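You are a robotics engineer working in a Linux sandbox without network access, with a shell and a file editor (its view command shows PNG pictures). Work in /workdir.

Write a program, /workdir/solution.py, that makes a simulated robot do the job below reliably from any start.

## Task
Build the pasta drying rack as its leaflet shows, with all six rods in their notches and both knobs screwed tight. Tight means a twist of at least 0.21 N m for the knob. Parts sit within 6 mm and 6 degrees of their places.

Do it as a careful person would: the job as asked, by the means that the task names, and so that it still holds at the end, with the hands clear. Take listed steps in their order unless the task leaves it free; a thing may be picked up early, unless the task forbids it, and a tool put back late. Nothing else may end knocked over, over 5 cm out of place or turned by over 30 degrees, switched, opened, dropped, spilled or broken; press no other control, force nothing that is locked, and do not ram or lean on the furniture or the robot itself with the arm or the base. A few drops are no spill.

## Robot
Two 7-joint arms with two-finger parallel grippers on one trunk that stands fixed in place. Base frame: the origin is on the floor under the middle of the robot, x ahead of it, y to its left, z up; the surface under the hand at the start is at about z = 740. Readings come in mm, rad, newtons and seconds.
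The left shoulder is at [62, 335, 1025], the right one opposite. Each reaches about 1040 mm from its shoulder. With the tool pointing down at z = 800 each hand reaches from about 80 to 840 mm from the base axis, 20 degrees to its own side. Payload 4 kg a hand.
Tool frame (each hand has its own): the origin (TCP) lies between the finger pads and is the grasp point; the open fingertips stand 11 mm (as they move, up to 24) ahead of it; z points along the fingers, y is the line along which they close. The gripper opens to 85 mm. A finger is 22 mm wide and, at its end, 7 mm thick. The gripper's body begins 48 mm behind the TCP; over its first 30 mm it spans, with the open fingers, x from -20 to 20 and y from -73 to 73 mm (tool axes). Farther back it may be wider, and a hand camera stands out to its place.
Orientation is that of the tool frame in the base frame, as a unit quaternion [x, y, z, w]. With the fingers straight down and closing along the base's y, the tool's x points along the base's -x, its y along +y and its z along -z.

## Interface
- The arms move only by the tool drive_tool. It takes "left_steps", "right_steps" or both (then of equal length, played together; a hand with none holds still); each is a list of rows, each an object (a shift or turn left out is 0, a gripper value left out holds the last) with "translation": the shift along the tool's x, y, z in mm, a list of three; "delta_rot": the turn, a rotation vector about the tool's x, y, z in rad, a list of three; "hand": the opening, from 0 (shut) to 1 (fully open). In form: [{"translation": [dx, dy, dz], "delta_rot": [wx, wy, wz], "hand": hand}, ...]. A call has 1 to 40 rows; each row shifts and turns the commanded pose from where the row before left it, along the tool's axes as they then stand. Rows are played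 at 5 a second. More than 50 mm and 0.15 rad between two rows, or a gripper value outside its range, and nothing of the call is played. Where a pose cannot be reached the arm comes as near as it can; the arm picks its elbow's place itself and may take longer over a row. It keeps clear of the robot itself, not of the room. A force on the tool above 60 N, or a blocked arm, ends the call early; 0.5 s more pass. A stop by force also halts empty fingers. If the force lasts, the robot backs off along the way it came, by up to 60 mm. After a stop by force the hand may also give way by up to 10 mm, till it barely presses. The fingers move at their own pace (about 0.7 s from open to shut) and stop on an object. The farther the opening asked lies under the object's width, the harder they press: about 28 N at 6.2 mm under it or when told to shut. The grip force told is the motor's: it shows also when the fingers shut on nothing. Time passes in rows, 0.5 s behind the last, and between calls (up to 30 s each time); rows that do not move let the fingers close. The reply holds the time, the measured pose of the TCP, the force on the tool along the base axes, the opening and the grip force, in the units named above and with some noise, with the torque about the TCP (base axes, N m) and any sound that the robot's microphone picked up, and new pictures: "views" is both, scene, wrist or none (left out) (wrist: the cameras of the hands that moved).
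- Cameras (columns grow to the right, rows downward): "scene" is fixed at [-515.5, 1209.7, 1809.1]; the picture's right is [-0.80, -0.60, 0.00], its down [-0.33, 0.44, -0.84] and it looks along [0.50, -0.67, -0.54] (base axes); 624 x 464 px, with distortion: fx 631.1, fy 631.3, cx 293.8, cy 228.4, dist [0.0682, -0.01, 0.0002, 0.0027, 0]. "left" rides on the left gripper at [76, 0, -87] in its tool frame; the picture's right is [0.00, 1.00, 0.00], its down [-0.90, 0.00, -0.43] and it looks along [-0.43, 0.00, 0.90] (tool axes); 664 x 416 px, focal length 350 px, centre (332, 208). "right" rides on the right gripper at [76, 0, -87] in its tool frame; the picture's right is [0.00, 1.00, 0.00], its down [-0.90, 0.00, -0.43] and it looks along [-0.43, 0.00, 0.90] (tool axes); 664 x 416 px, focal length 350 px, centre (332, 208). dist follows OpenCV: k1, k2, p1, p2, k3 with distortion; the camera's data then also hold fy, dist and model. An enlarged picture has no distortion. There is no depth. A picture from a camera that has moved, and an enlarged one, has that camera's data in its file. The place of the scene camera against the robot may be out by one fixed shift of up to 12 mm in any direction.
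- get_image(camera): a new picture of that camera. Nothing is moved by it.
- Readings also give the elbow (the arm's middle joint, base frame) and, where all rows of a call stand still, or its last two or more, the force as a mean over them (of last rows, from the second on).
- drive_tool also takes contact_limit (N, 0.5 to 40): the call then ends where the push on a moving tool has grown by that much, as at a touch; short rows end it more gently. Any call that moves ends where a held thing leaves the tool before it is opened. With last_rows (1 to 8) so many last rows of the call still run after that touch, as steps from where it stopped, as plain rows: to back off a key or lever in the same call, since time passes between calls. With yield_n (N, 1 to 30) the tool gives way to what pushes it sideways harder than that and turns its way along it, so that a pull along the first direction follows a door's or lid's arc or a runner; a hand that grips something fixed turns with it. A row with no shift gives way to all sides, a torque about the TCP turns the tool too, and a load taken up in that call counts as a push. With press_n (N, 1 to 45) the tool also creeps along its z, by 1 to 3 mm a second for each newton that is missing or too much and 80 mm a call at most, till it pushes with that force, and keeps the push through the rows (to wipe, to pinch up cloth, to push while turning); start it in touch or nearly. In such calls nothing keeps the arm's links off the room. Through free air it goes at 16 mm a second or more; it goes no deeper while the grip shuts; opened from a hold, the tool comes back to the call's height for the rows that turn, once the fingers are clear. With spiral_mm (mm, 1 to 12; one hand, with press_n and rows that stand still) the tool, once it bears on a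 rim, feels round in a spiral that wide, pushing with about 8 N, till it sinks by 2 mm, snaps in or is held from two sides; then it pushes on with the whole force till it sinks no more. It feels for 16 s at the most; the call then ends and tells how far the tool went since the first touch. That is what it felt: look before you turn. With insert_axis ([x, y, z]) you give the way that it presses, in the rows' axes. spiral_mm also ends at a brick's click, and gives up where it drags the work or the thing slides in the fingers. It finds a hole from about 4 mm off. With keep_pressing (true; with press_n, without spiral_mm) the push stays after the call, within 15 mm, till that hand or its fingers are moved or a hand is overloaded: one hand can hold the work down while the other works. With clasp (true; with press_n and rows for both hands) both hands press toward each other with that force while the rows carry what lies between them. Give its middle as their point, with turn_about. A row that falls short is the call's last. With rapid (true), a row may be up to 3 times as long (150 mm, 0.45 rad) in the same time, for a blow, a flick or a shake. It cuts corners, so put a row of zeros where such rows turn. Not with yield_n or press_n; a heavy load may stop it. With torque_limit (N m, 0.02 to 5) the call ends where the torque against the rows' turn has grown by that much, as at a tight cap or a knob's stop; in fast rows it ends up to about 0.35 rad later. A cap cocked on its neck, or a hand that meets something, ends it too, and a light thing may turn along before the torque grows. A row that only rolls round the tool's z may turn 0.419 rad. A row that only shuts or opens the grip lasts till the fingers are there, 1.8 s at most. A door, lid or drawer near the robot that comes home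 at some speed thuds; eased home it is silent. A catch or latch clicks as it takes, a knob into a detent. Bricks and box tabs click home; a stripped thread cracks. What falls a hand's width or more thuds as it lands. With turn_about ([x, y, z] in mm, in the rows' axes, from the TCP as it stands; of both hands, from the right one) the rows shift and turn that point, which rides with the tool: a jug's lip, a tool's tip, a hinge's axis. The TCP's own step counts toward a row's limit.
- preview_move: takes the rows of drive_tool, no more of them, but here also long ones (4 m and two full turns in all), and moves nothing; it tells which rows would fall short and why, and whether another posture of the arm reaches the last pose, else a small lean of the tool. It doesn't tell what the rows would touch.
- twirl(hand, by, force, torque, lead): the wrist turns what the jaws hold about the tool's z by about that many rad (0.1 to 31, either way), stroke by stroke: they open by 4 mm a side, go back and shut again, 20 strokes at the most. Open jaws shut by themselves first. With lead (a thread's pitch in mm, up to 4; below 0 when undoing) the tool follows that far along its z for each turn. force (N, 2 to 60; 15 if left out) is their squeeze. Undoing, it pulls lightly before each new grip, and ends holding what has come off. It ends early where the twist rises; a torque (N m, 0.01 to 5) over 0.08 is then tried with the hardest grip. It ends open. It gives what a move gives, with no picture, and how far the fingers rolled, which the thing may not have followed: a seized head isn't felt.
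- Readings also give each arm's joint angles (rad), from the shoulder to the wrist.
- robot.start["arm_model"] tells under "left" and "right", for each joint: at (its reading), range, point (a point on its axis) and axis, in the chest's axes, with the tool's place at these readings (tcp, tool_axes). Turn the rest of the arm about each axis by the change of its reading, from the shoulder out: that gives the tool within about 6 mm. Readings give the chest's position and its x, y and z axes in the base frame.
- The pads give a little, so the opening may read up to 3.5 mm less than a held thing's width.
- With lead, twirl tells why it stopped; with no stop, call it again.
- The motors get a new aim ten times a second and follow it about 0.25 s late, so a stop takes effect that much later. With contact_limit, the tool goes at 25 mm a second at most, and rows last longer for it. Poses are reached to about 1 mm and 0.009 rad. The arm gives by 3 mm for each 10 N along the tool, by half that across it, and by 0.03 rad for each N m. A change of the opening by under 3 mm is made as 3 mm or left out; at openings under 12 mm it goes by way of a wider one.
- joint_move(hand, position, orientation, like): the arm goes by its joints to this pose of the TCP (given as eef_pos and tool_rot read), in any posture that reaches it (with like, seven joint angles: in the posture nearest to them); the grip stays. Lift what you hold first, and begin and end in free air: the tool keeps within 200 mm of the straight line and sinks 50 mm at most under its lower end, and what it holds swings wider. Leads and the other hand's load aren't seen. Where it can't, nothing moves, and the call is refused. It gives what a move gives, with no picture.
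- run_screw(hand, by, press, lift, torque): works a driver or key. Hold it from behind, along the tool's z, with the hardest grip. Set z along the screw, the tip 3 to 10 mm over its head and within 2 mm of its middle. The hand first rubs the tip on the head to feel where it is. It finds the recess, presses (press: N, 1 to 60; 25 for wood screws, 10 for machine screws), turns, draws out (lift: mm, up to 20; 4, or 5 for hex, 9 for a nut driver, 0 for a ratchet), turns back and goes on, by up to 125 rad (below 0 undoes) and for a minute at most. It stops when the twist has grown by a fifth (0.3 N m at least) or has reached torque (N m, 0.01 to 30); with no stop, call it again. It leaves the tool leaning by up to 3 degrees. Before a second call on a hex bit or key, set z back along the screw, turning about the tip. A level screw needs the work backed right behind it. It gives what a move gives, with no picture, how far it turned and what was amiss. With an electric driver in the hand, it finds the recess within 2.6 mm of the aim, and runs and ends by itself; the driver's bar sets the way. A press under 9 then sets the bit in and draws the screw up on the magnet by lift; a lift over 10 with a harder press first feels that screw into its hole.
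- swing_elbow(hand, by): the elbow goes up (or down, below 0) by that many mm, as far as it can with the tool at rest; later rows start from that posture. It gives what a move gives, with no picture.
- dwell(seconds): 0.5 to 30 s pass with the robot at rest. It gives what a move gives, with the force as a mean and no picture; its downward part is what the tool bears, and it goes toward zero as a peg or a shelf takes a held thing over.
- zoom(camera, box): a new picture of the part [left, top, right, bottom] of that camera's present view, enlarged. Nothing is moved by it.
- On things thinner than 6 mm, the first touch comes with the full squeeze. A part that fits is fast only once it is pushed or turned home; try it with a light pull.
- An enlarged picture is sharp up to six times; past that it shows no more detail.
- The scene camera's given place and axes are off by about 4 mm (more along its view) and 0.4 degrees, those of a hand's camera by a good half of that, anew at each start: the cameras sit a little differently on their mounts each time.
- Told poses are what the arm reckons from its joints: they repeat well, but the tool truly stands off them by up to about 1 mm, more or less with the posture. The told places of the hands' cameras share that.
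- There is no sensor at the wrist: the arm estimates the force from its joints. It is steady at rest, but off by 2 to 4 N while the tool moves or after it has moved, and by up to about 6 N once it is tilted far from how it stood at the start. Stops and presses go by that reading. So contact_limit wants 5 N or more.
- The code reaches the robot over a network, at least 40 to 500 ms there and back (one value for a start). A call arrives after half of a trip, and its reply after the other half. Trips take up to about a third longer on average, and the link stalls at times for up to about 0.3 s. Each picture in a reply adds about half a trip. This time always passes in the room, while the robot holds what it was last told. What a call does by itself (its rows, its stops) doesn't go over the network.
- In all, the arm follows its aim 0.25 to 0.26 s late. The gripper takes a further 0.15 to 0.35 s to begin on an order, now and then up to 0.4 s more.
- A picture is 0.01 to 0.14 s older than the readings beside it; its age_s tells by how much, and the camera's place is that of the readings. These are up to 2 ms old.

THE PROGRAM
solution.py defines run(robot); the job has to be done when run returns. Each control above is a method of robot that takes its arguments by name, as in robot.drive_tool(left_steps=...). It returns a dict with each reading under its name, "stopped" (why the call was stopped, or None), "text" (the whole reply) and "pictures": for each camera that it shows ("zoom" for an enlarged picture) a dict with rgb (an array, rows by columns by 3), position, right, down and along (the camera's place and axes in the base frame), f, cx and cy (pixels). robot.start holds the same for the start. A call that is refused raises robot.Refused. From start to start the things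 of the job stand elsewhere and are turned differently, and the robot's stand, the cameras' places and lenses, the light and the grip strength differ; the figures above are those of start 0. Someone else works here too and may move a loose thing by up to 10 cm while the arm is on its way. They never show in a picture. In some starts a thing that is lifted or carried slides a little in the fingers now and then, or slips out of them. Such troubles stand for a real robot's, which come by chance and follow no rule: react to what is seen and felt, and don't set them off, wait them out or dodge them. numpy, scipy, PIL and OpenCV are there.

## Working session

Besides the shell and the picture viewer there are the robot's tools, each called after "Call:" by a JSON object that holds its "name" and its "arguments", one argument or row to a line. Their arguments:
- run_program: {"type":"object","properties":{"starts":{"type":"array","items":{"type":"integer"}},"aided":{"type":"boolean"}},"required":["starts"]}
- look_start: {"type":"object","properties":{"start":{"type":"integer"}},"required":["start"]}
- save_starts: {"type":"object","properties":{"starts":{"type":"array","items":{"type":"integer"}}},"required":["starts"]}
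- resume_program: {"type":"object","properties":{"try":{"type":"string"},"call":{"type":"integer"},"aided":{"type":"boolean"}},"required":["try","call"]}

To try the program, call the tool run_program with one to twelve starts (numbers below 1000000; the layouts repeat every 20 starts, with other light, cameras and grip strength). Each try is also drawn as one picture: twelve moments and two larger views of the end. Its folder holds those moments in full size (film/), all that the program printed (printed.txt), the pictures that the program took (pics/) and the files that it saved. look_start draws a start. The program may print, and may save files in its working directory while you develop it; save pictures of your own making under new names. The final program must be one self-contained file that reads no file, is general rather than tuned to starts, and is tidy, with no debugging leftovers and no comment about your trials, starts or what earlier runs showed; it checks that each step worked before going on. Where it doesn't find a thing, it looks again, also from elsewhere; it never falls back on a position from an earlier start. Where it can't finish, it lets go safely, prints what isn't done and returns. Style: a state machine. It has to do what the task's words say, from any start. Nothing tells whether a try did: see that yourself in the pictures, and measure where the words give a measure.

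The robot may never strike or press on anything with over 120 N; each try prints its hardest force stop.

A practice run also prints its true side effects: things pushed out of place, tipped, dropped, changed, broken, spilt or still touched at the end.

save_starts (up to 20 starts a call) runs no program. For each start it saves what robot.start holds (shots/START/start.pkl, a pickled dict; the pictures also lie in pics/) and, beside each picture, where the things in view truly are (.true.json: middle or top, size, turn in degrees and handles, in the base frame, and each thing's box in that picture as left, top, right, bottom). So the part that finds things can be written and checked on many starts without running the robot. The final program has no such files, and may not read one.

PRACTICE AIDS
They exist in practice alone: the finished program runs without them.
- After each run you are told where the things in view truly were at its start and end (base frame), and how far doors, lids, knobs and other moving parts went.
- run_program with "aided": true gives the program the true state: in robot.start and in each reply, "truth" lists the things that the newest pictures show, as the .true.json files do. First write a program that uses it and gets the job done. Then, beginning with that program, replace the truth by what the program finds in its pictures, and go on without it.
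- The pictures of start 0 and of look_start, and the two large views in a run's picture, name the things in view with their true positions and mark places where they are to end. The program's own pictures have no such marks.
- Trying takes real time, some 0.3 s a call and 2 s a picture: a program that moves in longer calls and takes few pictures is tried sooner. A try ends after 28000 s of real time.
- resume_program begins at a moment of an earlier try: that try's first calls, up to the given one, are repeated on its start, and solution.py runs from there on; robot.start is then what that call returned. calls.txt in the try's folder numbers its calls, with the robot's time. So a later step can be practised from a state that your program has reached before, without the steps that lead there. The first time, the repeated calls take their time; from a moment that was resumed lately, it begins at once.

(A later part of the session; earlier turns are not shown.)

Call:
{"name": "run_program", "arguments": {
  "starts": [129,133,134,136,144,146,128,130,132,139,142,143]
}}

```text
start 129: the program ran to its end; ended at 2003 s after 1066 calls; force stops 0; side effects: none; picture: runs/026_start129/film.png
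truly, at the start (base frame, mm): rack base middle [399.0, 81.0, 767.0], turned -166.0 degrees; post middle [446.0, 305.0, 764.0], turned 90.0 degrees; notched arm middle [449.0, 435.0, 761.0], turned -90.0 degrees; keeper strip middle [484.0, -207.0, 763.0], turned 179.0 degrees; post middle [446.0, 367.0, 764.0], turned 90.0 degrees; notched arm middle [459.0, 547.0, 759.0], turned 72.0 degrees; keeper strip middle [529.0, -207.0, 763.0], turned 179.0 degrees; rod middle [255.0, -205.0, 764.0], turned -91.0 degrees; rod middle [292.0, -205.0, 764.0], turned -91.0 degrees; rod middle [329.0, -205.0, 764.0], turned -91.0 degrees; rod middle [366.0, -206.0, 764.0], turned -91.0 degrees; rod middle [403.0, -206.0, 764.0], turned -91.0 degrees; rod middle [440.0, -207.0, 764.0], turned -91.0 degrees; knob middle [256.0, 500.0, 760.0], turned -132.0 degrees; knob middle [296.0, 251.0, 755.0], turned 3.0 degrees; pasta rack leaflet middle [694.0, 46.0, 873.0], turned -87.0 degrees
truly, at the end (base frame, mm): rack base middle [399.0, 81.0, 767.0], turned -166.0 degrees; post middle [287.0, 54.0, 870.0], turned -165.0 degrees; notched arm middle [287.0, 54.0, 949.0], turned 16.0 degrees; keeper strip middle [511.0, 109.0, 965.0], turned 14.0 degrees; post middle [511.0, 108.0, 870.0], turned 13.0 degrees; notched arm middle [511.0, 108.0, 949.0], turned -165.0 degrees; keeper strip middle [287.0, 54.0, 965.0], turned -165.0 degrees; rod middle [405.0, 54.0, 953.0], turned -166.0 degrees; rod middle [416.0, 22.0, 953.0], turned 13.0 degrees; rod middle [424.0, -11.0, 953.0], turned 13.0 degrees; rod middle [375.0, 175.0, 953.0], turned 14.0 degrees; rod middle [382.0, 141.0, 953.0], turned 14.0 degrees; rod middle [390.0, 108.0, 953.0], turned 14.0 degrees; knob middle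 [511.0, 108.0, 980.0], turned 80.0 degrees; knob middle [287.0, 54.0, 980.0], turned 37.0 degrees
1498 PICK: the fingers missed the knob
1605 CHOOSE: no knob is in sight that can be gripped and brought to its place
2003 The rack is built and both knobs are tight.

start 133: the program ran to its end; ended at 1881 s after 1030 calls; force stops 0; side effects: none; picture: runs/026_start133/film.png
truly, at the start (base frame, mm): rack base middle [404.0, 86.0, 767.0], turned -110.0 degrees; post middle [437.0, 329.0, 764.0], turned 92.0 degrees; notched arm middle [436.0, 459.0, 761.0], turned -88.0 degrees; keeper strip middle [495.0, -244.0, 763.0], turned 175.0 degrees; post middle [435.0, 391.0, 764.0], turned 92.0 degrees; notched arm middle [433.0, 523.0, 761.0], turned -88.0 degrees; keeper strip middle [540.0, -248.0, 763.0], turned 175.0 degrees; rod middle [267.0, -223.0, 764.0], turned -95.0 degrees; rod middle [304.0, -226.0, 764.0], turned -95.0 degrees; rod middle [341.0, -230.0, 764.0], turned -95.0 degrees; rod middle [378.0, -233.0, 764.0], turned -95.0 degrees; rod middle [415.0, -237.0, 764.0], turned -95.0 degrees; rod middle [451.0, -240.0, 764.0], turned -95.0 degrees; knob middle [280.0, 521.0, 760.0], turned -60.0 degrees; knob middle [257.0, 402.0, 760.0], turned 136.0 degrees; pasta rack leaflet middle [725.0, 140.0, 873.0], turned -93.0 degrees
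truly, at the end (base frame, mm): rack base middle [404.0, 86.0, 767.0], turned -110.0 degrees; post middle [443.0, 194.0, 870.0], turned -110.0 degrees; notched arm middle [364.0, -22.0, 949.0], turned 71.0 degrees; keeper strip middle [364.0, -22.0, 965.0], turned -109.0 degrees; post middle [364.0, -22.0, 870.0], turned 70.0 degrees; notched arm middle [443.0, 194.0, 949.0], turned -109.0 degrees; keeper strip middle [443.0, 194.0, 965.0], turned -109.0 degrees; rod middle [495.0, 55.0, 953.0], turned 70.0 degrees; rod middle [313.0, 117.0, 953.0], turned -110.0 degrees; rod middle [345.0, 105.0, 953.0], turned -110.0 degrees; rod middle [462.0, 66.0, 953.0], turned 70.0 degrees; rod middle [430.0, 76.0, 953.0], turned -110.0 degrees; rod middle [377.0, 95.0, 953.0], turned -110.0 degrees; knob middle [443.0, 194.0, 980.0], turned 2.0 degrees; knob middle [364.0, -22.0, 980.0], turned -42.0 degrees
1380 PICK: the fingers missed the knob
1484 CHOOSE: no knob is in sight that can be gripped and brought to its place
1881 The rack is built and both knobs are tight.

start 134: the program ran to its end; ended at 2184 s after 993 calls; force stops 0; side effects: none; picture: runs/026_start134/film.png
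truly, at the start (base frame, mm): rack base middle [378.0, 98.0, 767.0], turned -178.0 degrees; post middle [422.0, 343.0, 764.0], turned 89.0 degrees; notched arm middle [375.0, 469.0, 761.0], turned -80.0 degrees; keeper strip middle [491.0, -177.0, 763.0], turned 177.0 degrees; post middle [424.0, 405.0, 764.0], turned 89.0 degrees; notched arm middle [430.0, 537.0, 761.0], turned -91.0 degrees; keeper strip middle [536.0, -179.0, 763.0], turned 177.0 degrees; rod middle [262.0, -166.0, 764.0], turned -93.0 degrees; rod middle [299.0, -168.0, 764.0], turned -93.0 degrees; rod middle [336.0, -170.0, 764.0], turned -93.0 degrees; rod middle [373.0, -172.0, 764.0], turned -93.0 degrees; rod middle [410.0, -173.0, 764.0], turned -93.0 degrees; rod middle [447.0, -175.0, 764.0], turned -93.0 degrees; knob middle [280.0, 319.0, 760.0], turned -5.0 degrees; knob middle [261.0, 560.0, 760.0], turned -79.0 degrees; rod board middle [403.0, -173.0, 753.0], turned -93.0 degrees
truly, at the end (base frame, mm): rack base middle [378.0, 98.0, 767.0], turned -178.0 degrees; post middle [263.0, 93.0, 870.0], turned -178.0 degrees; notched arm middle [493.0, 103.0, 949.0], turned -177.0 degrees; keeper strip middle [263.0, 93.0, 965.0], turned -177.0 degrees; post middle [493.0, 103.0, 870.0], turned 3.0 degrees; notched arm middle [264.0, 93.0, 949.0], turned 3.0 degrees; keeper strip middle [493.0, 103.0, 965.0], turned 4.0 degrees; rod middle [381.0, 36.0, 953.0], turned 2.0 degrees; rod middle [376.0, 160.0, 953.0], turned 2.0 degrees; rod middle [381.0, 2.0, 953.0], turned 2.0 degrees; rod middle [373.0, 194.0, 953.0], turned 2.0 degrees; rod middle [380.0, 70.0, 953.0], turned -178.0 degrees; rod middle [378.0, 126.0, 953.0], turned 2.0 degrees; knob middle [264.0, 93.0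, 980.0], turned 23.0 degrees; knob middle [493.0, 103.0, 980.0], turned 69.0 degrees
564 ALIGN: the notched arm slipped out of the left hand
2184 The rack is built and both knobs are tight.

start 136: the program ran to its end; ended at 1595 s after 857 calls; force stops 0; side effects: none; picture: runs/026_start136/film.png
truly, at the start (base frame, mm): rack base middle [405.0, 135.0, 767.0], turned -150.0 degrees; post middle [446.0, 355.0, 764.0], turned 90.0 degrees; notched arm middle [343.0, 569.0, 761.0], turned -1.0 degrees; keeper strip middle [494.0, -163.0, 763.0], turned 179.0 degrees; post middle [446.0, 417.0, 764.0], turned 90.0 degrees; notched arm middle [527.0, 597.0, 758.0], turned 98.0 degrees; keeper strip middle [539.0, -164.0, 763.0], turned 179.0 degrees; rod middle [265.0, -161.0, 764.0], turned -91.0 degrees; rod middle [302.0, -161.0, 764.0], turned -91.0 degrees; rod middle [339.0, -162.0, 764.0], turned -91.0 degrees; rod middle [376.0, -162.0, 764.0], turned -91.0 degrees; rod middle [413.0, -162.0, 764.0], turned -91.0 degrees; rod middle [450.0, -163.0, 764.0], turned -91.0 degrees; knob middle [508.0, 519.0, 760.0], turned -132.0 degrees; knob middle [495.0, 463.0, 760.0], turned 14.0 degrees; pasta rack leaflet middle [736.0, 180.0, 873.0], turned -104.0 degrees
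truly, at the end (base frame, mm): rack base middle [405.0, 135.0, 767.0], turned -149.0 degrees; post middle [306.0, 77.0, 870.0], turned -149.0 degrees; notched arm middle [306.0, 77.0, 949.0], turned 32.0 degrees; keeper strip middle [306.0, 77.0, 965.0], turned -148.0 degrees; post middle [504.0, 194.0, 870.0], turned 31.0 degrees; notched arm middle [504.0, 194.0, 949.0], turned -148.0 degrees; keeper strip middle [505.0, 194.0, 965.0], turned 32.0 degrees; rod middle [390.0, 159.0, 953.0], turned -150.0 degrees; rod middle [420.0, 112.0, 953.0], turned -149.0 degrees; rod middle [438.0, 83.0, 953.0], turned 30.0 degrees; rod middle [372.0, 188.0, 953.0], turned 30.0 degrees; rod middle [454.0, 53.0, 953.0], turned 30.0 degrees; rod middle [354.0, 216.0, 953.0], turned 30.0 degrees; knob middle [306.0, 77.0, 980.0], turned -126.0 degrees; knob middle [504.0, 194.0, 980.0], turned 98.0 degrees
1595 The rack is built and both knobs are tight.

start 144: the program ran to its end; ended at 1511 s after 880 calls; force stops 0; side effects: none; picture: runs/026_start144/film.png
truly, at the start (base frame, mm): rack base middle [386.0, 133.0, 767.0], turned 163.0 degrees; post middle [431.0, 362.0, 764.0], turned 88.0 degrees; notched arm middle [438.0, 492.0, 761.0], turned -92.0 degrees; keeper strip middle [506.0, -185.0, 763.0], turned 180.0 degrees; post middle [433.0, 424.0, 764.0], turned 88.0 degrees; notched arm middle [348.0, 594.0, 761.0], turned 92.0 degrees; keeper strip middle [551.0, -185.0, 763.0], turned 180.0 degrees; rod middle [277.0, -184.0, 764.0], turned -90.0 degrees; rod middle [314.0, -184.0, 764.0], turned -90.0 degrees; rod middle [351.0, -184.0, 764.0], turned -90.0 degrees; rod middle [388.0, -184.0, 764.0], turned -90.0 degrees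; rod middle [425.0, -184.0, 764.0], turned -90.0 degrees; rod middle [462.0, -184.0, 764.0], turned -90.0 degrees; knob middle [285.0, 399.0, 760.0], turned 25.0 degrees; knob middle [235.0, 311.0, 755.0], turned -170.0 degrees; pasta rack leaflet middle [742.0, 143.0, 873.0], turned -79.0 degrees
truly, at the end (base frame, mm): rack base middle [386.0, 133.0, 767.0], turned 163.0 degrees; post middle [496.0, 100.0, 870.0], turned 163.0 degrees; notched arm middle [497.0, 100.0, 949.0], turned 163.0 degrees; keeper strip middle [506.0, -185.0, 763.0], turned 180.0 degrees; post middle [276.0, 166.0, 870.0], turned 163.0 degrees; notched arm middle [276.0, 166.0, 949.0], turned -16.0 degrees; keeper strip middle [551.0, -185.0, 763.0], turned 180.0 degrees; rod middle [359.0, 41.0, 953.0], turned -17.0 degrees; rod middle [348.0, 247.0, 855.0], turned -11.0 degrees; rod middle [404.0, 192.0, 953.0], turned -17.0 degrees; rod middle [369.0, 74.0, 953.0], turned -17.0 degrees; rod middle [395.0, 159.0, 953.0], turned -17.0 degrees; rod middle [379.0, 106.0, 953.0], turned 163.0 degrees; knob middle [285.0, 399.0, 760.0], turned 25.0 degrees; knob middle [235.0, 311.0, 755.0], turned -170.0 degrees
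866 CHOOSE: no rod is in sight that can be gripped and brought to its place
937 CHOOSE: no rod is in sight that can be gripped and brought to its place
1039 CHOOSE: no rod is in sight that can be gripped and brought to its place
1134 CHOOSE: no rod is in sight that can be gripped and brought to its place
1290 CHOOSE: no rod is in sight that can be gripped and brought to its place
1349 CHOOSE: no rod is in sight that can be gripped and brought to its place
1504 CHOOSE: no rod is in sight that can be gripped and brought to its place
1511 Not done: rod (1), keeper strip (2), knob (2)

start 146: the program ran to its end; ended at 1904 s after 900 calls; force stops 0; side effects: none; picture: runs/026_start146/film.png
truly, at the start (base frame, mm): rack base middle [456.0, 164.0, 767.0], turned 29.0 degrees; post middle [496.0, 355.0, 764.0], turned 90.0 degrees; notched arm middle [499.0, 485.0, 761.0], turned -90.0 degrees; keeper strip middle [548.0, -167.0, 763.0], turned 177.0 degrees; post middle [496.0, 417.0, 764.0], turned 90.0 degrees; notched arm middle [503.0, 588.0, 761.0], turned -120.0 degrees; keeper strip middle [593.0, -169.0, 763.0], turned 177.0 degrees; rod middle [319.0, -155.0, 764.0], turned -93.0 degrees; rod middle [356.0, -157.0, 764.0], turned -93.0 degrees; rod middle [393.0, -159.0, 764.0], turned -93.0 degrees; rod middle [430.0, -161.0, 764.0], turned -93.0 degrees; rod middle [467.0, -163.0, 764.0], turned -93.0 degrees; rod middle [504.0, -164.0, 764.0], turned -93.0 degrees; knob middle [305.0, 606.0, 755.0], turned 8.0 degrees; knob middle [347.0, 483.0, 760.0], turned -34.0 degrees; pasta rack leaflet middle [751.0, 220.0, 873.0], turned -93.0 degrees
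truly, at the end (base frame, mm): rack base middle [456.0, 164.0, 767.0], turned 29.0 degrees; post middle [356.0, 108.0, 870.0], turned -150.0 degrees; notched arm middle [356.0, 108.0, 949.0], turned 31.0 degrees; keeper strip middle [356.0, 108.0, 965.0], turned 31.0 degrees; post middle [556.0, 220.0, 870.0], turned 30.0 degrees; notched arm middle [556.0, 220.0, 949.0], turned -149.0 degrees; keeper strip middle [556.0, 220.0, 965.0], turned -149.0 degrees; rod middle [506.0, 82.0, 953.0], turned -151.0 degrees; rod middle [408.0, 248.0, 953.0], turned 29.0 degrees; rod middle [470.0, 140.0, 953.0], turned -151.0 degrees; rod middle [488.0, 111.0, 953.0], turned 29.0 degrees; rod middle [425.0, 218.0, 953.0], turned 29.0 degrees; rod middle [442.0, 188.0, 953.0], turned 29.0 degrees; knob middle [356.0, 108.0, 980.0], turned 53.0 degrees; knob middle [556.0, 220.0, 980.0], turned 7.0 degrees
1904 The rack is built and both knobs are tight.

start 128: the program ran to its end; ended at 1918 s after 916 calls; force stops 0; side effects: none; picture: runs/026_start128/film.png
truly, at the start (base frame, mm): rack base middle [394.0, 158.0, 767.0], turned 26.0 degrees; post middle [446.0, 355.0, 764.0], turned 90.0 degrees; notched arm middle [449.0, 485.0, 761.0], turned -90.0 degrees; keeper strip middle [507.0, -155.0, 763.0], turned -180.0 degrees; post middle [446.0, 417.0, 764.0], turned 90.0 degrees; notched arm middle [449.0, 549.0, 761.0], turned -90.0 degrees; keeper strip middle [552.0, -155.0, 763.0], turned -180.0 degrees; rod middle [278.0, -155.0, 764.0], turned -90.0 degrees; rod middle [315.0, -155.0, 764.0], turned -90.0 degrees; rod middle [352.0, -155.0, 764.0], turned -90.0 degrees; rod middle [389.0, -155.0, 764.0], turned -90.0 degrees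; rod middle [426.0, -155.0, 764.0], turned -90.0 degrees; rod middle [463.0, -155.0, 764.0], turned -90.0 degrees; knob middle [258.0, 333.0, 760.0], turned 37.0 degrees; knob middle [266.0, 430.0, 760.0], turned 126.0 degrees; rod board middle [419.0, -155.0, 753.0], turned -90.0 degrees
truly, at the end (base frame, mm): rack base middle [394.0, 158.0, 767.0], turned 26.0 degrees; post middle [290.0, 107.0, 870.0], turned -154.0 degrees; notched arm middle [498.0, 208.0, 949.0], turned -152.0 degrees; keeper strip middle [290.0, 107.0, 965.0], turned 27.0 degrees; post middle [498.0, 208.0, 870.0], turned 26.0 degrees; notched arm middle [290.0, 107.0, 949.0], turned 27.0 degrees; keeper strip middle [498.0, 208.0, 965.0], turned -153.0 degrees; rod middle [366.0, 213.0, 953.0], turned -154.0 degrees; rod middle [437.0, 72.0, 953.0], turned -154.0 degrees; rod middle [351.0, 243.0, 953.0], turned -154.0 degrees; rod middle [382.0, 183.0, 953.0], turned 26.0 degrees; rod middle [408.0, 133.0, 953.0], turned -154.0 degrees; rod middle [424.0, 103.0, 953.0], turned 26.0 degrees; knob middle [290.0, 107.0, 980.0], turned 2.0 degrees; knob middle [498.0, 208.0, 980.0], turned 4.0 degrees
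1917 The rack is built and both knobs are tight.

start 130: the program ran to its end; ended at 2111 s after 960 calls; force stops 0; side effects: none; picture: runs/026_start130/film.png
truly, at the start (base frame, mm): rack base middle [436.0, 167.0, 767.0], turned -93.0 degrees; post middle [441.0, 373.0, 764.0], turned 93.0 degrees; notched arm middle [438.0, 503.0, 761.0], turned -87.0 degrees; keeper strip middle [498.0, -154.0, 763.0], turned 180.0 degrees; post middle [438.0, 435.0, 764.0], turned 93.0 degrees; notched arm middle [360.0, 591.0, 761.0], turned -84.0 degrees; keeper strip middle [543.0, -154.0, 763.0], turned 180.0 degrees; rod middle [269.0, -152.0, 764.0], turned -90.0 degrees; rod middle [306.0, -152.0, 764.0], turned -90.0 degrees; rod middle [343.0, -153.0, 764.0], turned -90.0 degrees; rod middle [380.0, -153.0, 764.0], turned -90.0 degrees; rod middle [417.0, -153.0, 764.0], turned -90.0 degrees; rod middle [454.0, -153.0, 764.0], turned -90.0 degrees; knob middle [270.0, 508.0, 760.0], turned -82.0 degrees; knob middle [292.0, 317.0, 755.0], turned -170.0 degrees; pasta rack leaflet middle [728.0, 121.0, 873.0], turned -81.0 degrees
truly, at the end (base frame, mm): rack base middle [437.0, 167.0, 767.0], turned -93.0 degrees; post middle [442.0, 282.0, 870.0], turned -92.0 degrees; notched arm middle [442.0, 282.0, 949.0], turned -91.0 degrees; keeper strip middle [432.0, 52.0, 965.0], turned 88.0 degrees; post middle [432.0, 52.0, 870.0], turned 87.0 degrees; notched arm middle [432.0, 52.0, 949.0], turned 88.0 degrees; keeper strip middle [442.0, 282.0, 965.0], turned 89.0 degrees; rod middle [375.0, 170.0, 953.0], turned -93.0 degrees; rod middle [533.0, 164.0, 953.0], turned 87.0 degrees; rod middle [341.0, 170.0, 953.0], turned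 -93.0 degrees; rod middle [499.0, 166.0, 953.0], turned 87.0 degrees; rod middle [465.0, 168.0, 953.0], turned 87.0 degrees; rod middle [409.0, 169.0, 953.0], turned 87.0 degrees; knob middle [432.0, 52.0, 980.0], turned 154.0 degrees; knob middle [442.0, 282.0, 980.0], turned 110.0 degrees
2110 The rack is built and both knobs are tight.

start 132: the program ran to its end; ended at 1897 s after 978 calls; force stops 0; side effects: none; picture: runs/026_start132/film.png
truly, at the start (base frame, mm): rack base middle [413.0, 87.0, 767.0], turned -97.0 degrees; post middle [446.0, 305.0, 764.0], turned 90.0 degrees; notched arm middle [449.0, 435.0, 761.0], turned -90.0 degrees; keeper strip middle [506.0, -213.0, 763.0], turned -180.0 degrees; post middle [446.0, 367.0, 764.0], turned 90.0 degrees; notched arm middle [380.0, 546.0, 759.0], turned -75.0 degrees; keeper strip middle [551.0, -213.0, 763.0], turned -180.0 degrees; rod middle [276.0, -215.0, 764.0], turned -90.0 degrees; rod middle [313.0, -215.0, 764.0], turned -90.0 degrees; rod middle [350.0, -214.0, 764.0], turned -90.0 degrees; rod middle [387.0, -214.0, 764.0], turned -90.0 degrees; rod middle [424.0, -214.0, 764.0], turned -90.0 degrees; rod middle [461.0, -214.0, 764.0], turned -90.0 degrees; knob middle [228.0, 422.0, 755.0], turned 103.0 degrees; knob middle [301.0, 298.0, 760.0], turned -95.0 degrees; rod board middle [418.0, -214.0, 753.0], turned -90.0 degrees
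truly, at the end (base frame, mm): rack base middle [413.0, 87.0, 767.0], turned -97.0 degrees; post middle [426.0, 201.0, 870.0], turned -95.0 degrees; notched arm middle [400.0, -28.0, 949.0], turned 84.0 degrees; keeper strip middle [400.0, -28.0, 965.0], turned 84.0 degrees; post middle [400.0, -28.0, 870.0], turned 84.0 degrees; notched arm middle [426.0, 201.0, 949.0], turned -94.0 degrees; keeper strip middle [426.0, 201.0, 965.0], turned 86.0 degrees; rod middle [385.0, 90.0, 953.0], turned 83.0 degrees; rod middle [475.0, 82.0, 953.0], turned -97.0 degrees; rod middle [351.0, 92.0, 953.0], turned -97.0 degrees; rod middle [441.0, 86.0, 953.0], turned -97.0 degrees; rod middle [508.0, 76.0, 953.0], turned -97.0 degrees; rod middle [317.0, 95.0, 953.0], turned -97.0 degrees; knob middle [426.0, 201.0, 980.0], turned -120.0 degrees; knob middle [400.0, -28.0, 980.0], turned -164.0 degrees
1897 The rack is built and both knobs are tight.

start 139: the program ran to its end; ended at 1591 s after 915 calls; force stops 0; side effects: none; picture: runs/026_start139/film.png
truly, at the start (base frame, mm): rack base middle [397.0, 180.0, 767.0], turned 174.0 degrees; post middle [426.0, 368.0, 764.0], turned 88.0 degrees; notched arm middle [433.0, 497.0, 761.0], turned -92.0 degrees; keeper strip middle [500.0, -134.0, 763.0], turned -177.0 degrees; post middle [428.0, 429.0, 764.0], turned 88.0 degrees; notched arm middle [435.0, 561.0, 761.0], turned -92.0 degrees; keeper strip middle [545.0, -132.0, 763.0], turned -177.0 degrees; rod middle [271.0, -144.0, 764.0], turned -87.0 degrees; rod middle [308.0, -143.0, 764.0], turned -87.0 degrees; rod middle [345.0, -141.0, 764.0], turned -87.0 degrees; rod middle [382.0, -139.0, 764.0], turned -87.0 degrees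; rod middle [419.0, -138.0, 764.0], turned -87.0 degrees; rod middle [456.0, -136.0, 764.0], turned -87.0 degrees; knob middle [247.0, 572.0, 760.0], turned -168.0 degrees; knob middle [261.0, 454.0, 760.0], turned -84.0 degrees; rod board middle [412.0, -138.0, 753.0], turned -87.0 degrees
truly, at the end (base frame, mm): rack base middle [397.0, 179.0, 767.0], turned 175.0 degrees; post middle [512.0, 168.0, 870.0], turned -5.0 degrees; notched arm middle [283.0, 190.0, 949.0], turned -4.0 degrees; keeper strip middle [512.0, 168.0, 965.0], turned -5.0 degrees; post middle [283.0, 190.0, 870.0], turned 176.0 degrees; notched arm middle [512.0, 168.0, 949.0], turned 175.0 degrees; keeper strip middle [283.0, 190.0, 965.0], turned -4.0 degrees; rod middle [393.0, 118.0, 953.0], turned -6.0 degrees; rod middle [403.0, 241.0, 953.0], turned -6.0 degrees; rod middle [389.0, 84.0, 953.0], turned -6.0 degrees; rod middle [406.0, 275.0, 953.0], turned -6.0 degrees; rod middle [400.0, 207.0, 953.0], turned -6.0 degrees; rod middle [394.0, 152.0, 953.0], turned -6.0 degrees; knob middle [512.0, 168.0, 980.0], turned 106.0 degrees; knob middle [283.0, 190.0, 980.0], turned -163.0 degrees
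1591 The rack is built and both knobs are tight.

start 142: the program ran to its end; ended at 1826 s after 992 calls; force stops 0; side effects: none; picture: runs/026_start142/film.png
truly, at the start (base frame, mm): rack base middle [396.0, 149.0, 767.0], turned -105.0 degrees; post middle [444.0, 362.0, 764.0], turned 92.0 degrees; notched arm middle [441.0, 492.0, 761.0], turned -88.0 degrees; keeper strip middle [516.0, -227.0, 763.0], turned 178.0 degrees; post middle [441.0, 424.0, 764.0], turned 92.0 degrees; notched arm middle [363.0, 587.0, 761.0], turned 93.0 degrees; keeper strip middle [561.0, -229.0, 763.0], turned 178.0 degrees; rod middle [287.0, -219.0, 764.0], turned -92.0 degrees; rod middle [324.0, -220.0, 764.0], turned -92.0 degrees; rod middle [361.0, -222.0, 764.0], turned -92.0 degrees; rod middle [398.0, -223.0, 764.0], turned -92.0 degrees; rod middle [435.0, -224.0, 764.0], turned -92.0 degrees; rod middle [472.0, -226.0, 764.0], turned -92.0 degrees; knob middle [299.0, 376.0, 760.0], turned -174.0 degrees; knob middle [250.0, 414.0, 760.0], turned 1.0 degrees; rod board middle [428.0, -224.0, 753.0], turned -92.0 degrees
truly, at the end (base frame, mm): rack base middle [396.0, 149.0, 767.0], turned -105.0 degrees; post middle [367.0, 38.0, 870.0], turned -104.0 degrees; notched arm middle [425.0, 260.0, 949.0], turned -104.0 degrees; keeper strip middle [367.0, 38.0, 965.0], turned 77.0 degrees; post middle [425.0, 261.0, 870.0], turned -105.0 degrees; notched arm middle [367.0, 38.0, 949.0], turned 77.0 degrees; keeper strip middle [425.0, 260.0, 965.0], turned -104.0 degrees; rod middle [335.0, 163.0, 953.0], turned -105.0 degrees; rod middle [489.0, 127.0, 953.0], turned 75.0 degrees; rod middle [303.0, 174.0, 953.0], turned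 -105.0 degrees; rod middle [423.0, 142.0, 953.0], turned 75.0 degrees; rod middle [456.0, 134.0, 953.0], turned 75.0 degrees; rod middle [369.0, 156.0, 953.0], turned 75.0 degrees; knob middle [367.0, 38.0, 980.0], turned 99.0 degrees; knob middle [425.0, 260.0, 980.0], turned 6.0 degrees
269 PICK: the fingers missed the post
1826 The rack is built and both knobs are tight.

start 143: the program ran to its end; ended at 1723 s after 984 calls; force stops 0; side effects: none; picture: runs/026_start143/film.png
truly, at the start (base frame, mm): rack base middle [436.0, 143.0, 767.0], turned -84.0 degrees; post middle [446.0, 355.0, 764.0], turned 90.0 degrees; notched arm middle [449.0, 485.0, 761.0], turned -90.0 degrees; keeper strip middle [501.0, -165.0, 763.0], turned 179.0 degrees; post middle [446.0, 417.0, 764.0], turned 90.0 degrees; notched arm middle [240.0, 556.0, 757.0], turned -174.0 degrees; keeper strip middle [546.0, -166.0, 763.0], turned 179.0 degrees; rod middle [272.0, -161.0, 764.0], turned -91.0 degrees; rod middle [309.0, -162.0, 764.0], turned -91.0 degrees; rod middle [346.0, -162.0, 764.0], turned -91.0 degrees; rod middle [383.0, -163.0, 764.0], turned -91.0 degrees; rod middle [419.0, -163.0, 764.0], turned -91.0 degrees; rod middle [456.0, -164.0, 764.0], turned -91.0 degrees; knob middle [283.0, 340.0, 760.0], turned 66.0 degrees; knob middle [520.0, 602.0, 755.0], turned 172.0 degrees; pasta rack leaflet middle [721.0, 177.0, 873.0], turned -89.0 degrees
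truly, at the end (base frame, mm): rack base middle [436.0, 143.0, 767.0], turned -84.0 degrees; post middle [424.0, 257.0, 870.0], turned -84.0 degrees; notched arm middle [448.0, 28.0, 949.0], turned 96.0 degrees; keeper strip middle [448.0, 28.0, 965.0], turned -84.0 degrees; post middle [448.0, 28.0, 870.0], turned 96.0 degrees; notched arm middle [424.0, 257.0, 949.0], turned -84.0 degrees; keeper strip middle [437.0, 209.0, 964.0], turned -84.0 degrees; rod middle [408.0, 139.0, 953.0], turned -84.0 degrees; rod middle [464.0, 145.0, 953.0], turned -84.0 degrees; rod middle [498.0, 148.0, 953.0], turned -84.0 degrees; rod middle [532.0, 152.0, 953.0], turned -84.0 degrees; rod middle [341.0, 131.0, 953.0], turned -84.0 degrees; rod middle [374.0, 134.0, 953.0], turned -84.0 degrees; knob middle [283.0, 340.0, 760.0], turned 66.0 degrees; knob middle [520.0, 602.0, 755.0], turned 172.0 degrees
974 ALIGN: the keeper strip slipped out of the left hand
1098 CHOOSE: no keeper strip is in sight that can be gripped and brought to its place
1206 APPROACH: the keeper strip is not where it was
1321 APPROACH: the keeper strip is not where it was
1442 APPROACH: the keeper strip is not where it was
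1600 CHOOSE: no keeper strip is in sight that can be gripped and brought to its place
1711 APPROACH: the keeper strip is not where it was
1722 Not done: keeper strip (1), knob (2)
```

View /workdir/runs/026_start144/film.png

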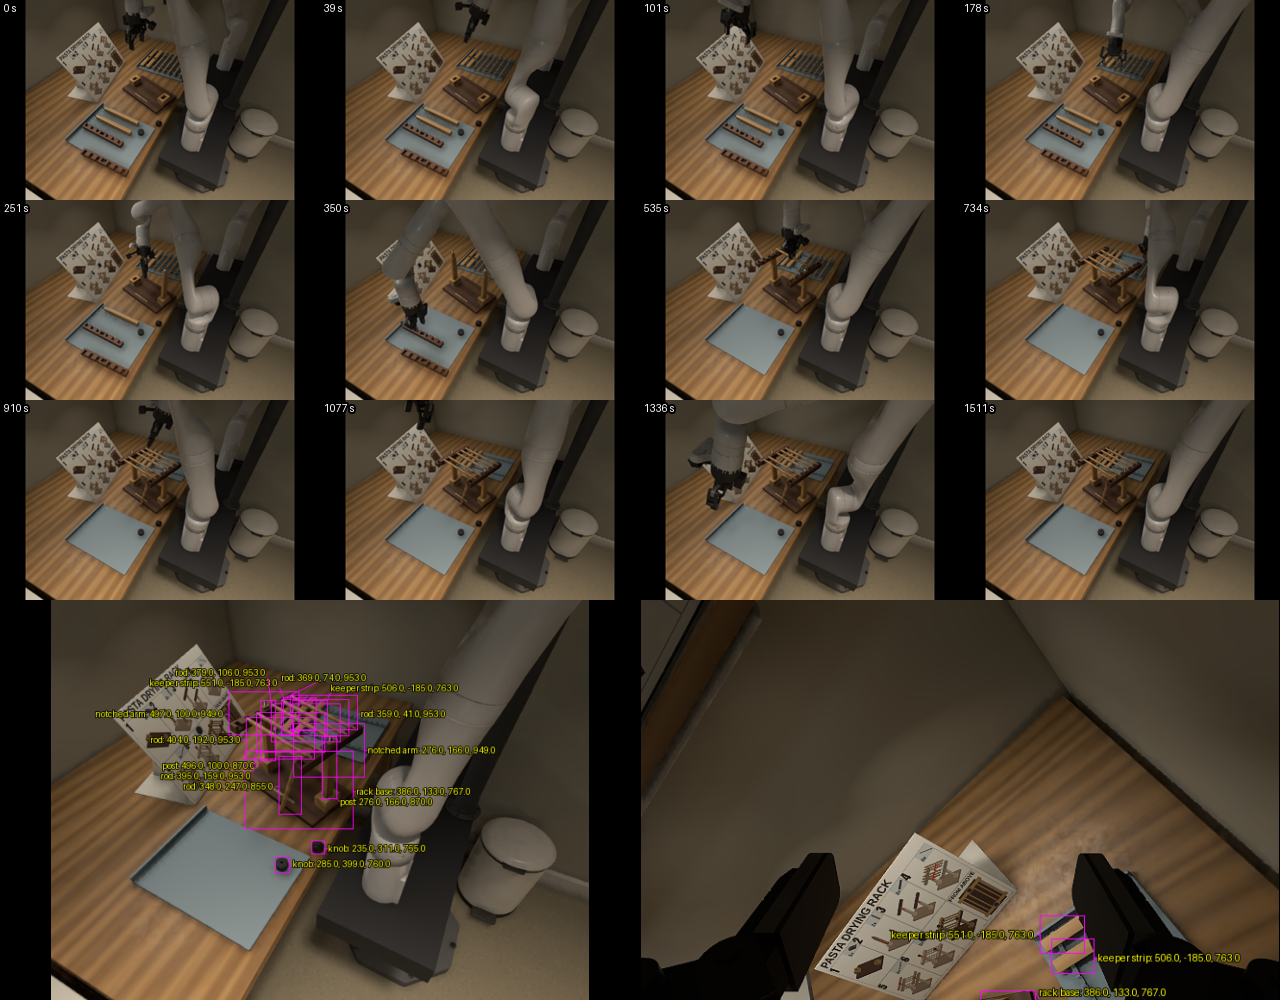

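View /workdir/runs/026_start143/film.png

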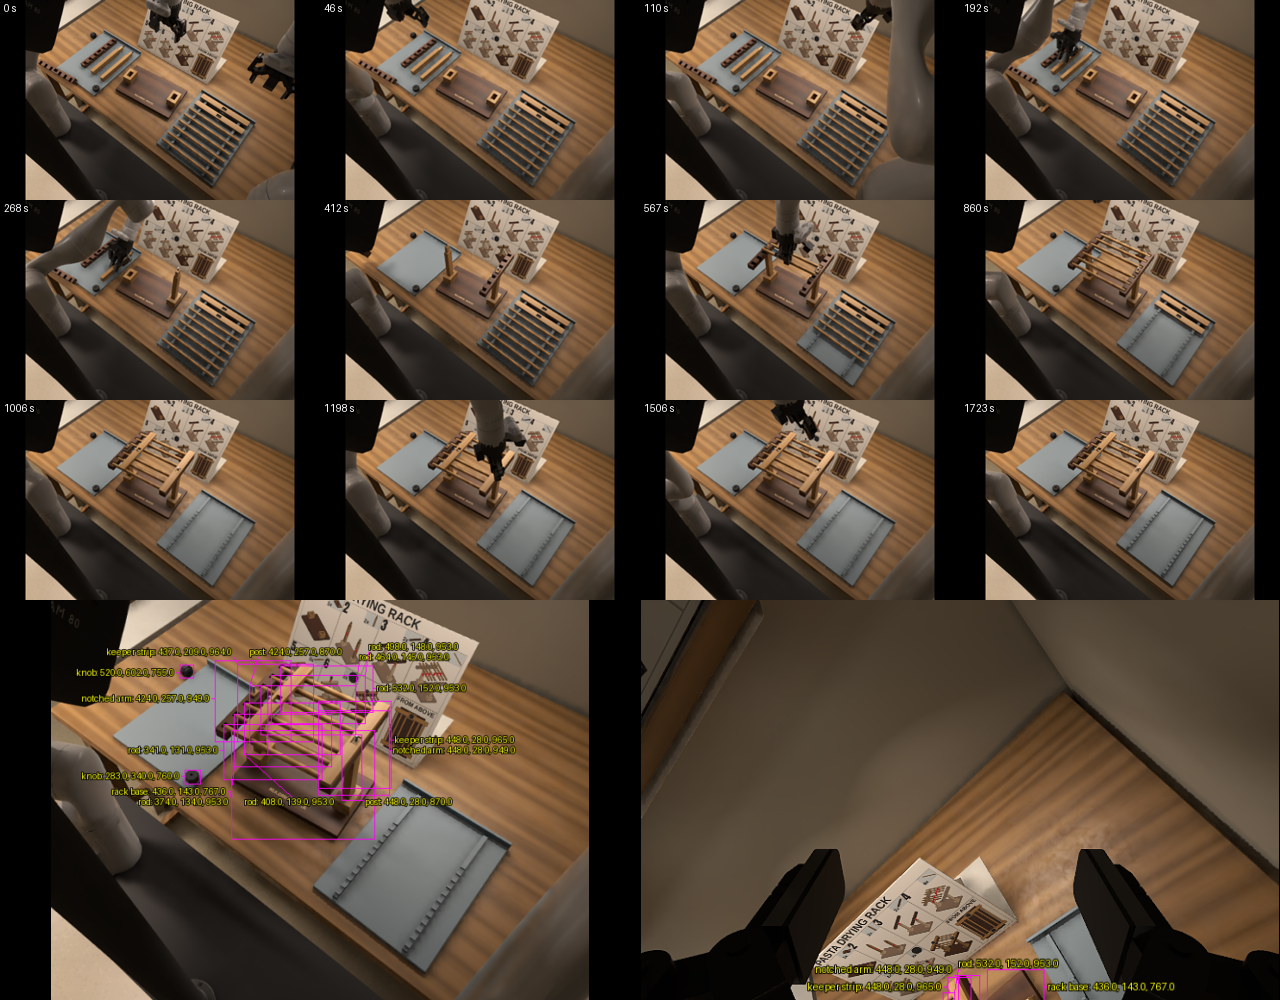

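```bash
cd /workdir; cat dev/lg.sh; grep -n "STATE\|no rod" runs/026_start144/log.txt | awk -F: '$2+0>700' | head -60 | cut -c1-160
```

```text
#!/bin/bash
# lg.sh run t0 t1 : log lines between sim times, without moves
awk -v a=$2 -v b=$3 '$1+0>=a && $1+0<=b' /workdir/runs/$1/log.txt | grep -v " jump \| creep " | cut -c1-${4:-175}
459: 704.2 STATE insert call 487
463: 719.3 STATE check call 503
471: 722.8 STATE choose call 508
472: 722.8 STATE approach call 508 rod left tilt 0/0 [276.6, -183.8, 763.1] [179.9, 0.0, 90.0] -> [359.2, 41.0, 952.9] [-106.7, -0.0, 90.0]
479: 732.1 STATE pick call 515
485: 744.8 STATE align call 526
499: 758.8 STATE insert call 538
504: 767.7 STATE check call 546
512: 771.3 STATE choose call 551
513: 771.3 STATE approach call 551 rod left tilt 0/0 [313.7, -184.0, 764.0] [179.9, -0.0, 90.0] -> [413.7, 225.4, 952.8] [-106.7, -0.0, 90.0]
518: 779.3 STATE pick call 557
524: 791.6 STATE align call 568
538: 809.5 STATE align call 577
556: 831.2 STATE insert call 590
562: 847.3 STATE check call 607
567: 851.0 STATE choose call 612
575: 865.5 ## CHOOSE: no rod is in sight that can be gripped and brought to its place
576: 865.5 STATE recover call 623
578: 868.4 STATE survey call 625
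625: 937.2 STATE choose call 662
626: 937.2 ## CHOOSE: no rod is in sight that can be gripped and brought to its place
627: 937.2 STATE recover call 662
629: 969.5 STATE survey call 664
678:1038.9 STATE choose call 702
679:1038.9 ## CHOOSE: no rod is in sight that can be gripped and brought to its place
680:1038.9 STATE recover call 702
682:1071.2 STATE survey call 704
729:1134.1 STATE choose call 738
730:1134.1 ## CHOOSE: no rod is in sight that can be gripped and brought to its place
731:1134.1 STATE recover call 738
732:1166.4 STATE survey call 740
781:1235.3 STATE choose call 777
793:1290.1 ## CHOOSE: no rod is in sight that can be gripped and brought to its place
794:1290.1 STATE recover call 790
796:1293.0 STATE survey call 792
842:1349.3 STATE choose call 825
843:1349.3 ## CHOOSE: no rod is in sight that can be gripped and brought to its place
844:1349.3 STATE recover call 825
846:1381.7 STATE survey call 827
894:1448.5 STATE choose call 863
905:1503.9 ## CHOOSE: no rod is in sight that can be gripped and brought to its place
906:1503.9 STATE recover call 876
908:1506.6 STATE survey call 878
909:1506.6 STATE finish call 878
```

```bash
cd /workdir; sed -n 513,577p runs/026_start144/log.txt | cut -c1-220
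```

```text
 771.3 STATE approach call 551 rod left tilt 0/0 [313.7, -184.0, 764.0] [179.9, -0.0, 90.0] -> [413.7, 225.4, 952.8] [-106.7, -0.0, 90.0]
 775.6   jump left [313.7, -184.0, 847.5] [-90.1, -0.0, 180.0] dq 0.04 dt 4.3
 776.7   creep [-0.10 -0.20 -0.00 0.00 0.00 -0.08]
 779.3   creep [-0.20 -0.30 0.00 -0.08 0.08 -0.00]
 779.3    best rod [99, 100] [313.5, -184.1, 764.7] [179.8, 0.7, 89.9] d [0.27 0.64 -0.16 -0.09 -0.08 -0.66] sup 0.93 len 652
 779.3 STATE pick call 557
 783.5   descended [[-0.26, 0.2, -0.06]] dt 2.5
 785.4   guarded left left [-0.1  0.1 -0.1] F [-0.1  0.9  1.4]
 786.4   creep [-0.20 0.00 -0.00 0.00 0.00 0.00]
 791.6   creep [-0.10 0.10 0.20 0.16 -0.00 0.00]
 791.6    fit rod* [101] [0.3, 0.0, 13.5] [90.0, 0.2, -90.1] d [0.01 -0.08 -0.00 -0.06 0.07 0.00] sup 0.95 len 149
 791.6 STATE align call 568
 794.4   jump left [312.2, -185.4, 1058.6] [-90.2, -0.1, -179.9] dq 0.06 dt 2.8
 798.9   jump left [413.7, 225.4, 1081.3] [-16.7, 0.0, 180.0] dq 0.02 dt 4.5
 799.9   creep [0.04 -0.22 0.20 -0.13 -0.10 -0.00]
 799.9    fit rod* [102] [0.3, -0.0, 13.6] [90.0, 0.2, -90.2] d [-0.02 -0.05 -0.00 -0.04 -0.03 0.00] sup 0.64 len 146
 799.9    fit rod* [102] [0.3, -0.0, 14.4] [90.0, 0.2, -90.8] d [-0.06 -0.84 -0.00 -0.68 -0.05 0.00] sup 0.66 len 149
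 799.9    fit rod* [102] [0.3, -0.0, 15.2] [90.0, 0.2, -90.4] d [-0.06 -1.66 0.00 -0.21 -0.05 0.00] sup 0.66 len 149
 799.9    best rod [102] [0.3, -0.1, 14.9] [90.1, 0.2, -90.8] d [-0.07 -1.33 0.00 -0.63 -0.06 0.00] sup 0.66 len 149
 803.7   jump left [413.3, 225.5, 1036.4] [-16.7, -0.2, -179.8] dq 0.03 dt 3.8
 805.8   creep [-0.15 -0.16 -0.30 -0.00 0.00 0.11]
 805.8    fit rod* [103] [0.3, -0.0, 13.6] [90.0, 0.2, -90.3] d [-0.02 -0.07 -0.00 -0.07 0.02 0.00] sup 0.61 len 146
 805.8    fit rod* [103] [0.3, 0.0, 14.7] [89.9, 0.2, -91.6] d [0.01 -1.11 -0.00 -1.42 0.09 0.00] sup 0.66 len 153
 805.8    fit rod* [103] [0.3, 0.0, 13.9] [89.9, 0.2, -93.5] d [0.05 -0.38 0.01 -3.27 0.16 0.00] sup 0.65 len 151
 805.8    best rod [103] [45.3, -0.1, 16.3] [89.9, 0.2, -92.2] d [-0.08 -2.57 0.00 -1.97 0.14 0.00] sup 0.67 len 151
 809.5 STATE align call 577
 810.5   jump left [413.7, 225.4, 1081.3] [-16.7, 0.0, 180.0] dq 0.03 dt 1.0
 811.5   creep [-0.04 0.22 -0.10 0.00 0.00 0.00]
 811.5    fit rod* [104] [45.3, -0.0, 16.3] [90.0, 0.2, -92.1] d [0.03 0.02 0.00 0.01 -0.09 -0.00] sup 0.62 len 151
 811.5    fit rod* [104] [45.3, -0.0, 15.8] [90.0, 0.2, -91.8] d [0.04 0.44 0.00 0.38 -0.10 -0.00] sup 0.63 len 151
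 811.5    fit rod* [104] [45.3, -0.0, 15.6] [90.0, 0.2, -90.7] d [0.04 0.66 0.01 1.44 -0.11 -0.00] sup 0.63 len 150
 811.5    best rod [104] [126.5, -0.1, 18.7] [90.0, 0.2, -92.3] d [0.16 0.59 -6.24 -0.11 -0.09 0.00] sup 0.64 len 169
 816.2   jump left [404.0, 224.9, 1142.6] [-16.9, -0.1, 180.0] dq 0.02 dt 4.7
 819.6   jump left [396.8, 219.9, 1067.6] [-18.2, 2.8, -178.0] dq 0.03 dt 3.4
 823.1   jump left [369.7, 238.6, 1037.4] [-16.7, -2.1, -179.8] dq 0.13 dt 3.5
 825.4   creep [0.47 0.17 0.12 0.10 -0.13 0.00]
 825.4    fit rod* [105] [45.3, -0.0, 16.2] [90.0, 0.2, -92.1] d [0.03 0.04 0.00 0.01 -0.05 -0.00] sup 0.69 len 151
 825.4    fit arm [105] [496.2, 100.4, 947.9] [163.4, -1.1, -0.0] d [0.00 0.00 0.00 0.00 0.00 0.00] sup 0.00 len 0
 825.4    fit arm [105] [276.1, 166.2, 947.9] [-16.8, 0.5, 0.0] d [0.61 -0.24 0.39 -0.13 -0.10 0.10] sup 0.82 len 736
 829.2   creep [-0.22 -0.04 0.09 0.00 0.00 0.00]
 829.2    fit rod* [106] [45.3, -0.1, 16.3] [89.9, 0.2, -92.1] d [-0.07 -0.03 -0.00 -0.00 0.14 0.00] sup 0.69 len 151
 829.2    fit arm [105, 106] [496.7, 100.0, 948.3] [163.4, -1.1, -0.0] d [0.00 0.00 0.00 0.00 0.00 0.00] sup 0.00 len 0
 829.2    fit arm [105, 106] [276.1, 166.2, 947.9] [-16.8, 0.4, -0.0] d [0.02 0.03 0.04 -0.05 -0.08 0.02] sup 0.83 len 730
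 831.2 STATE insert call 590
 840.0   descended [[-0.18, -0.11, -0.18], [0.15, 0.98, -0.29]] dt 8.8
 842.4   guarded left left [-0.2  0.2  2.1] F [1.4 1.  5.2]
 843.5    fit rod* [107] [45.3, -0.2, 16.3] [89.7, 0.2, -92.2] d [-0.10 -0.06 0.00 -0.01 0.19 0.00] sup 0.47 len 154
 843.5    fit rod* [107] [45.1, 0.0, 20.3] [90.0, 0.2, -93.8] d [0.11 -4.04 0.00 -1.66 -0.13 0.00] sup 0.54 len 153
 843.5    fit rod* [107] [45.0, 0.0, 24.1] [90.0, 0.2, -103.6] d [0.10 -7.85 0.00 -11.45 -0.11 0.00] sup 0.62 len 152
 847.3 STATE check call 607
 848.5   creep [-0.19 -0.26 0.19 -0.03 -0.11 0.57]
 851.0   creep [-0.31 -0.32 -0.11 -0.21 0.15 -0.00]
 851.0 ## misfit check rod [0.9 0.5] [413.8 225.  952.8]
 851.0    best rod [108, 109] [413.1, 225.3, 955.8] [-107.1, -0.0, 88.7] d [-0.06 2.98 0.73 -0.90 -0.18 0.01] sup 0.30 len 649
 851.0 STATE choose call 612
 853.4   jump left [422.1, 226.1, 1124.1] [0.0, -7.3, 180.0] dq 0.12 dt 2.4
 858.4   jump left [386.7, 148.7, 1104.0] [-44.8, 1.8, -153.9] dq 0.04 dt 2.1
 859.5   creep [-0.07 -0.23 0.01 -0.13 0.03 -0.05]
 861.9   jump left [371.6, 232.6, 1070.7] [0.0, -1.7, -177.7] dq 0.02 dt 2.4
 864.4   jump left [385.3, 302.7, 1103.0] [44.8, 1.8, 153.9] dq 0.09 dt 2.5
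 865.5   creep [-0.21 -0.15 0.16 -0.01 -0.02 0.10]
 865.5    best rod [110, 111, 112] [417.3, 221.0, 953.9] [-106.9, 1.5, 90.2] d [2.78 1.16 -4.49 0.62 0.03 -1.50] sup 0.28 len 1363
 865.5 ## CHOOSE: no rod is in sight that can be gripped and brought to its place
 865.5 STATE recover call 623
 868.4   creep [0.20 0.04 0.72 0.00 0.00 0.00]
```

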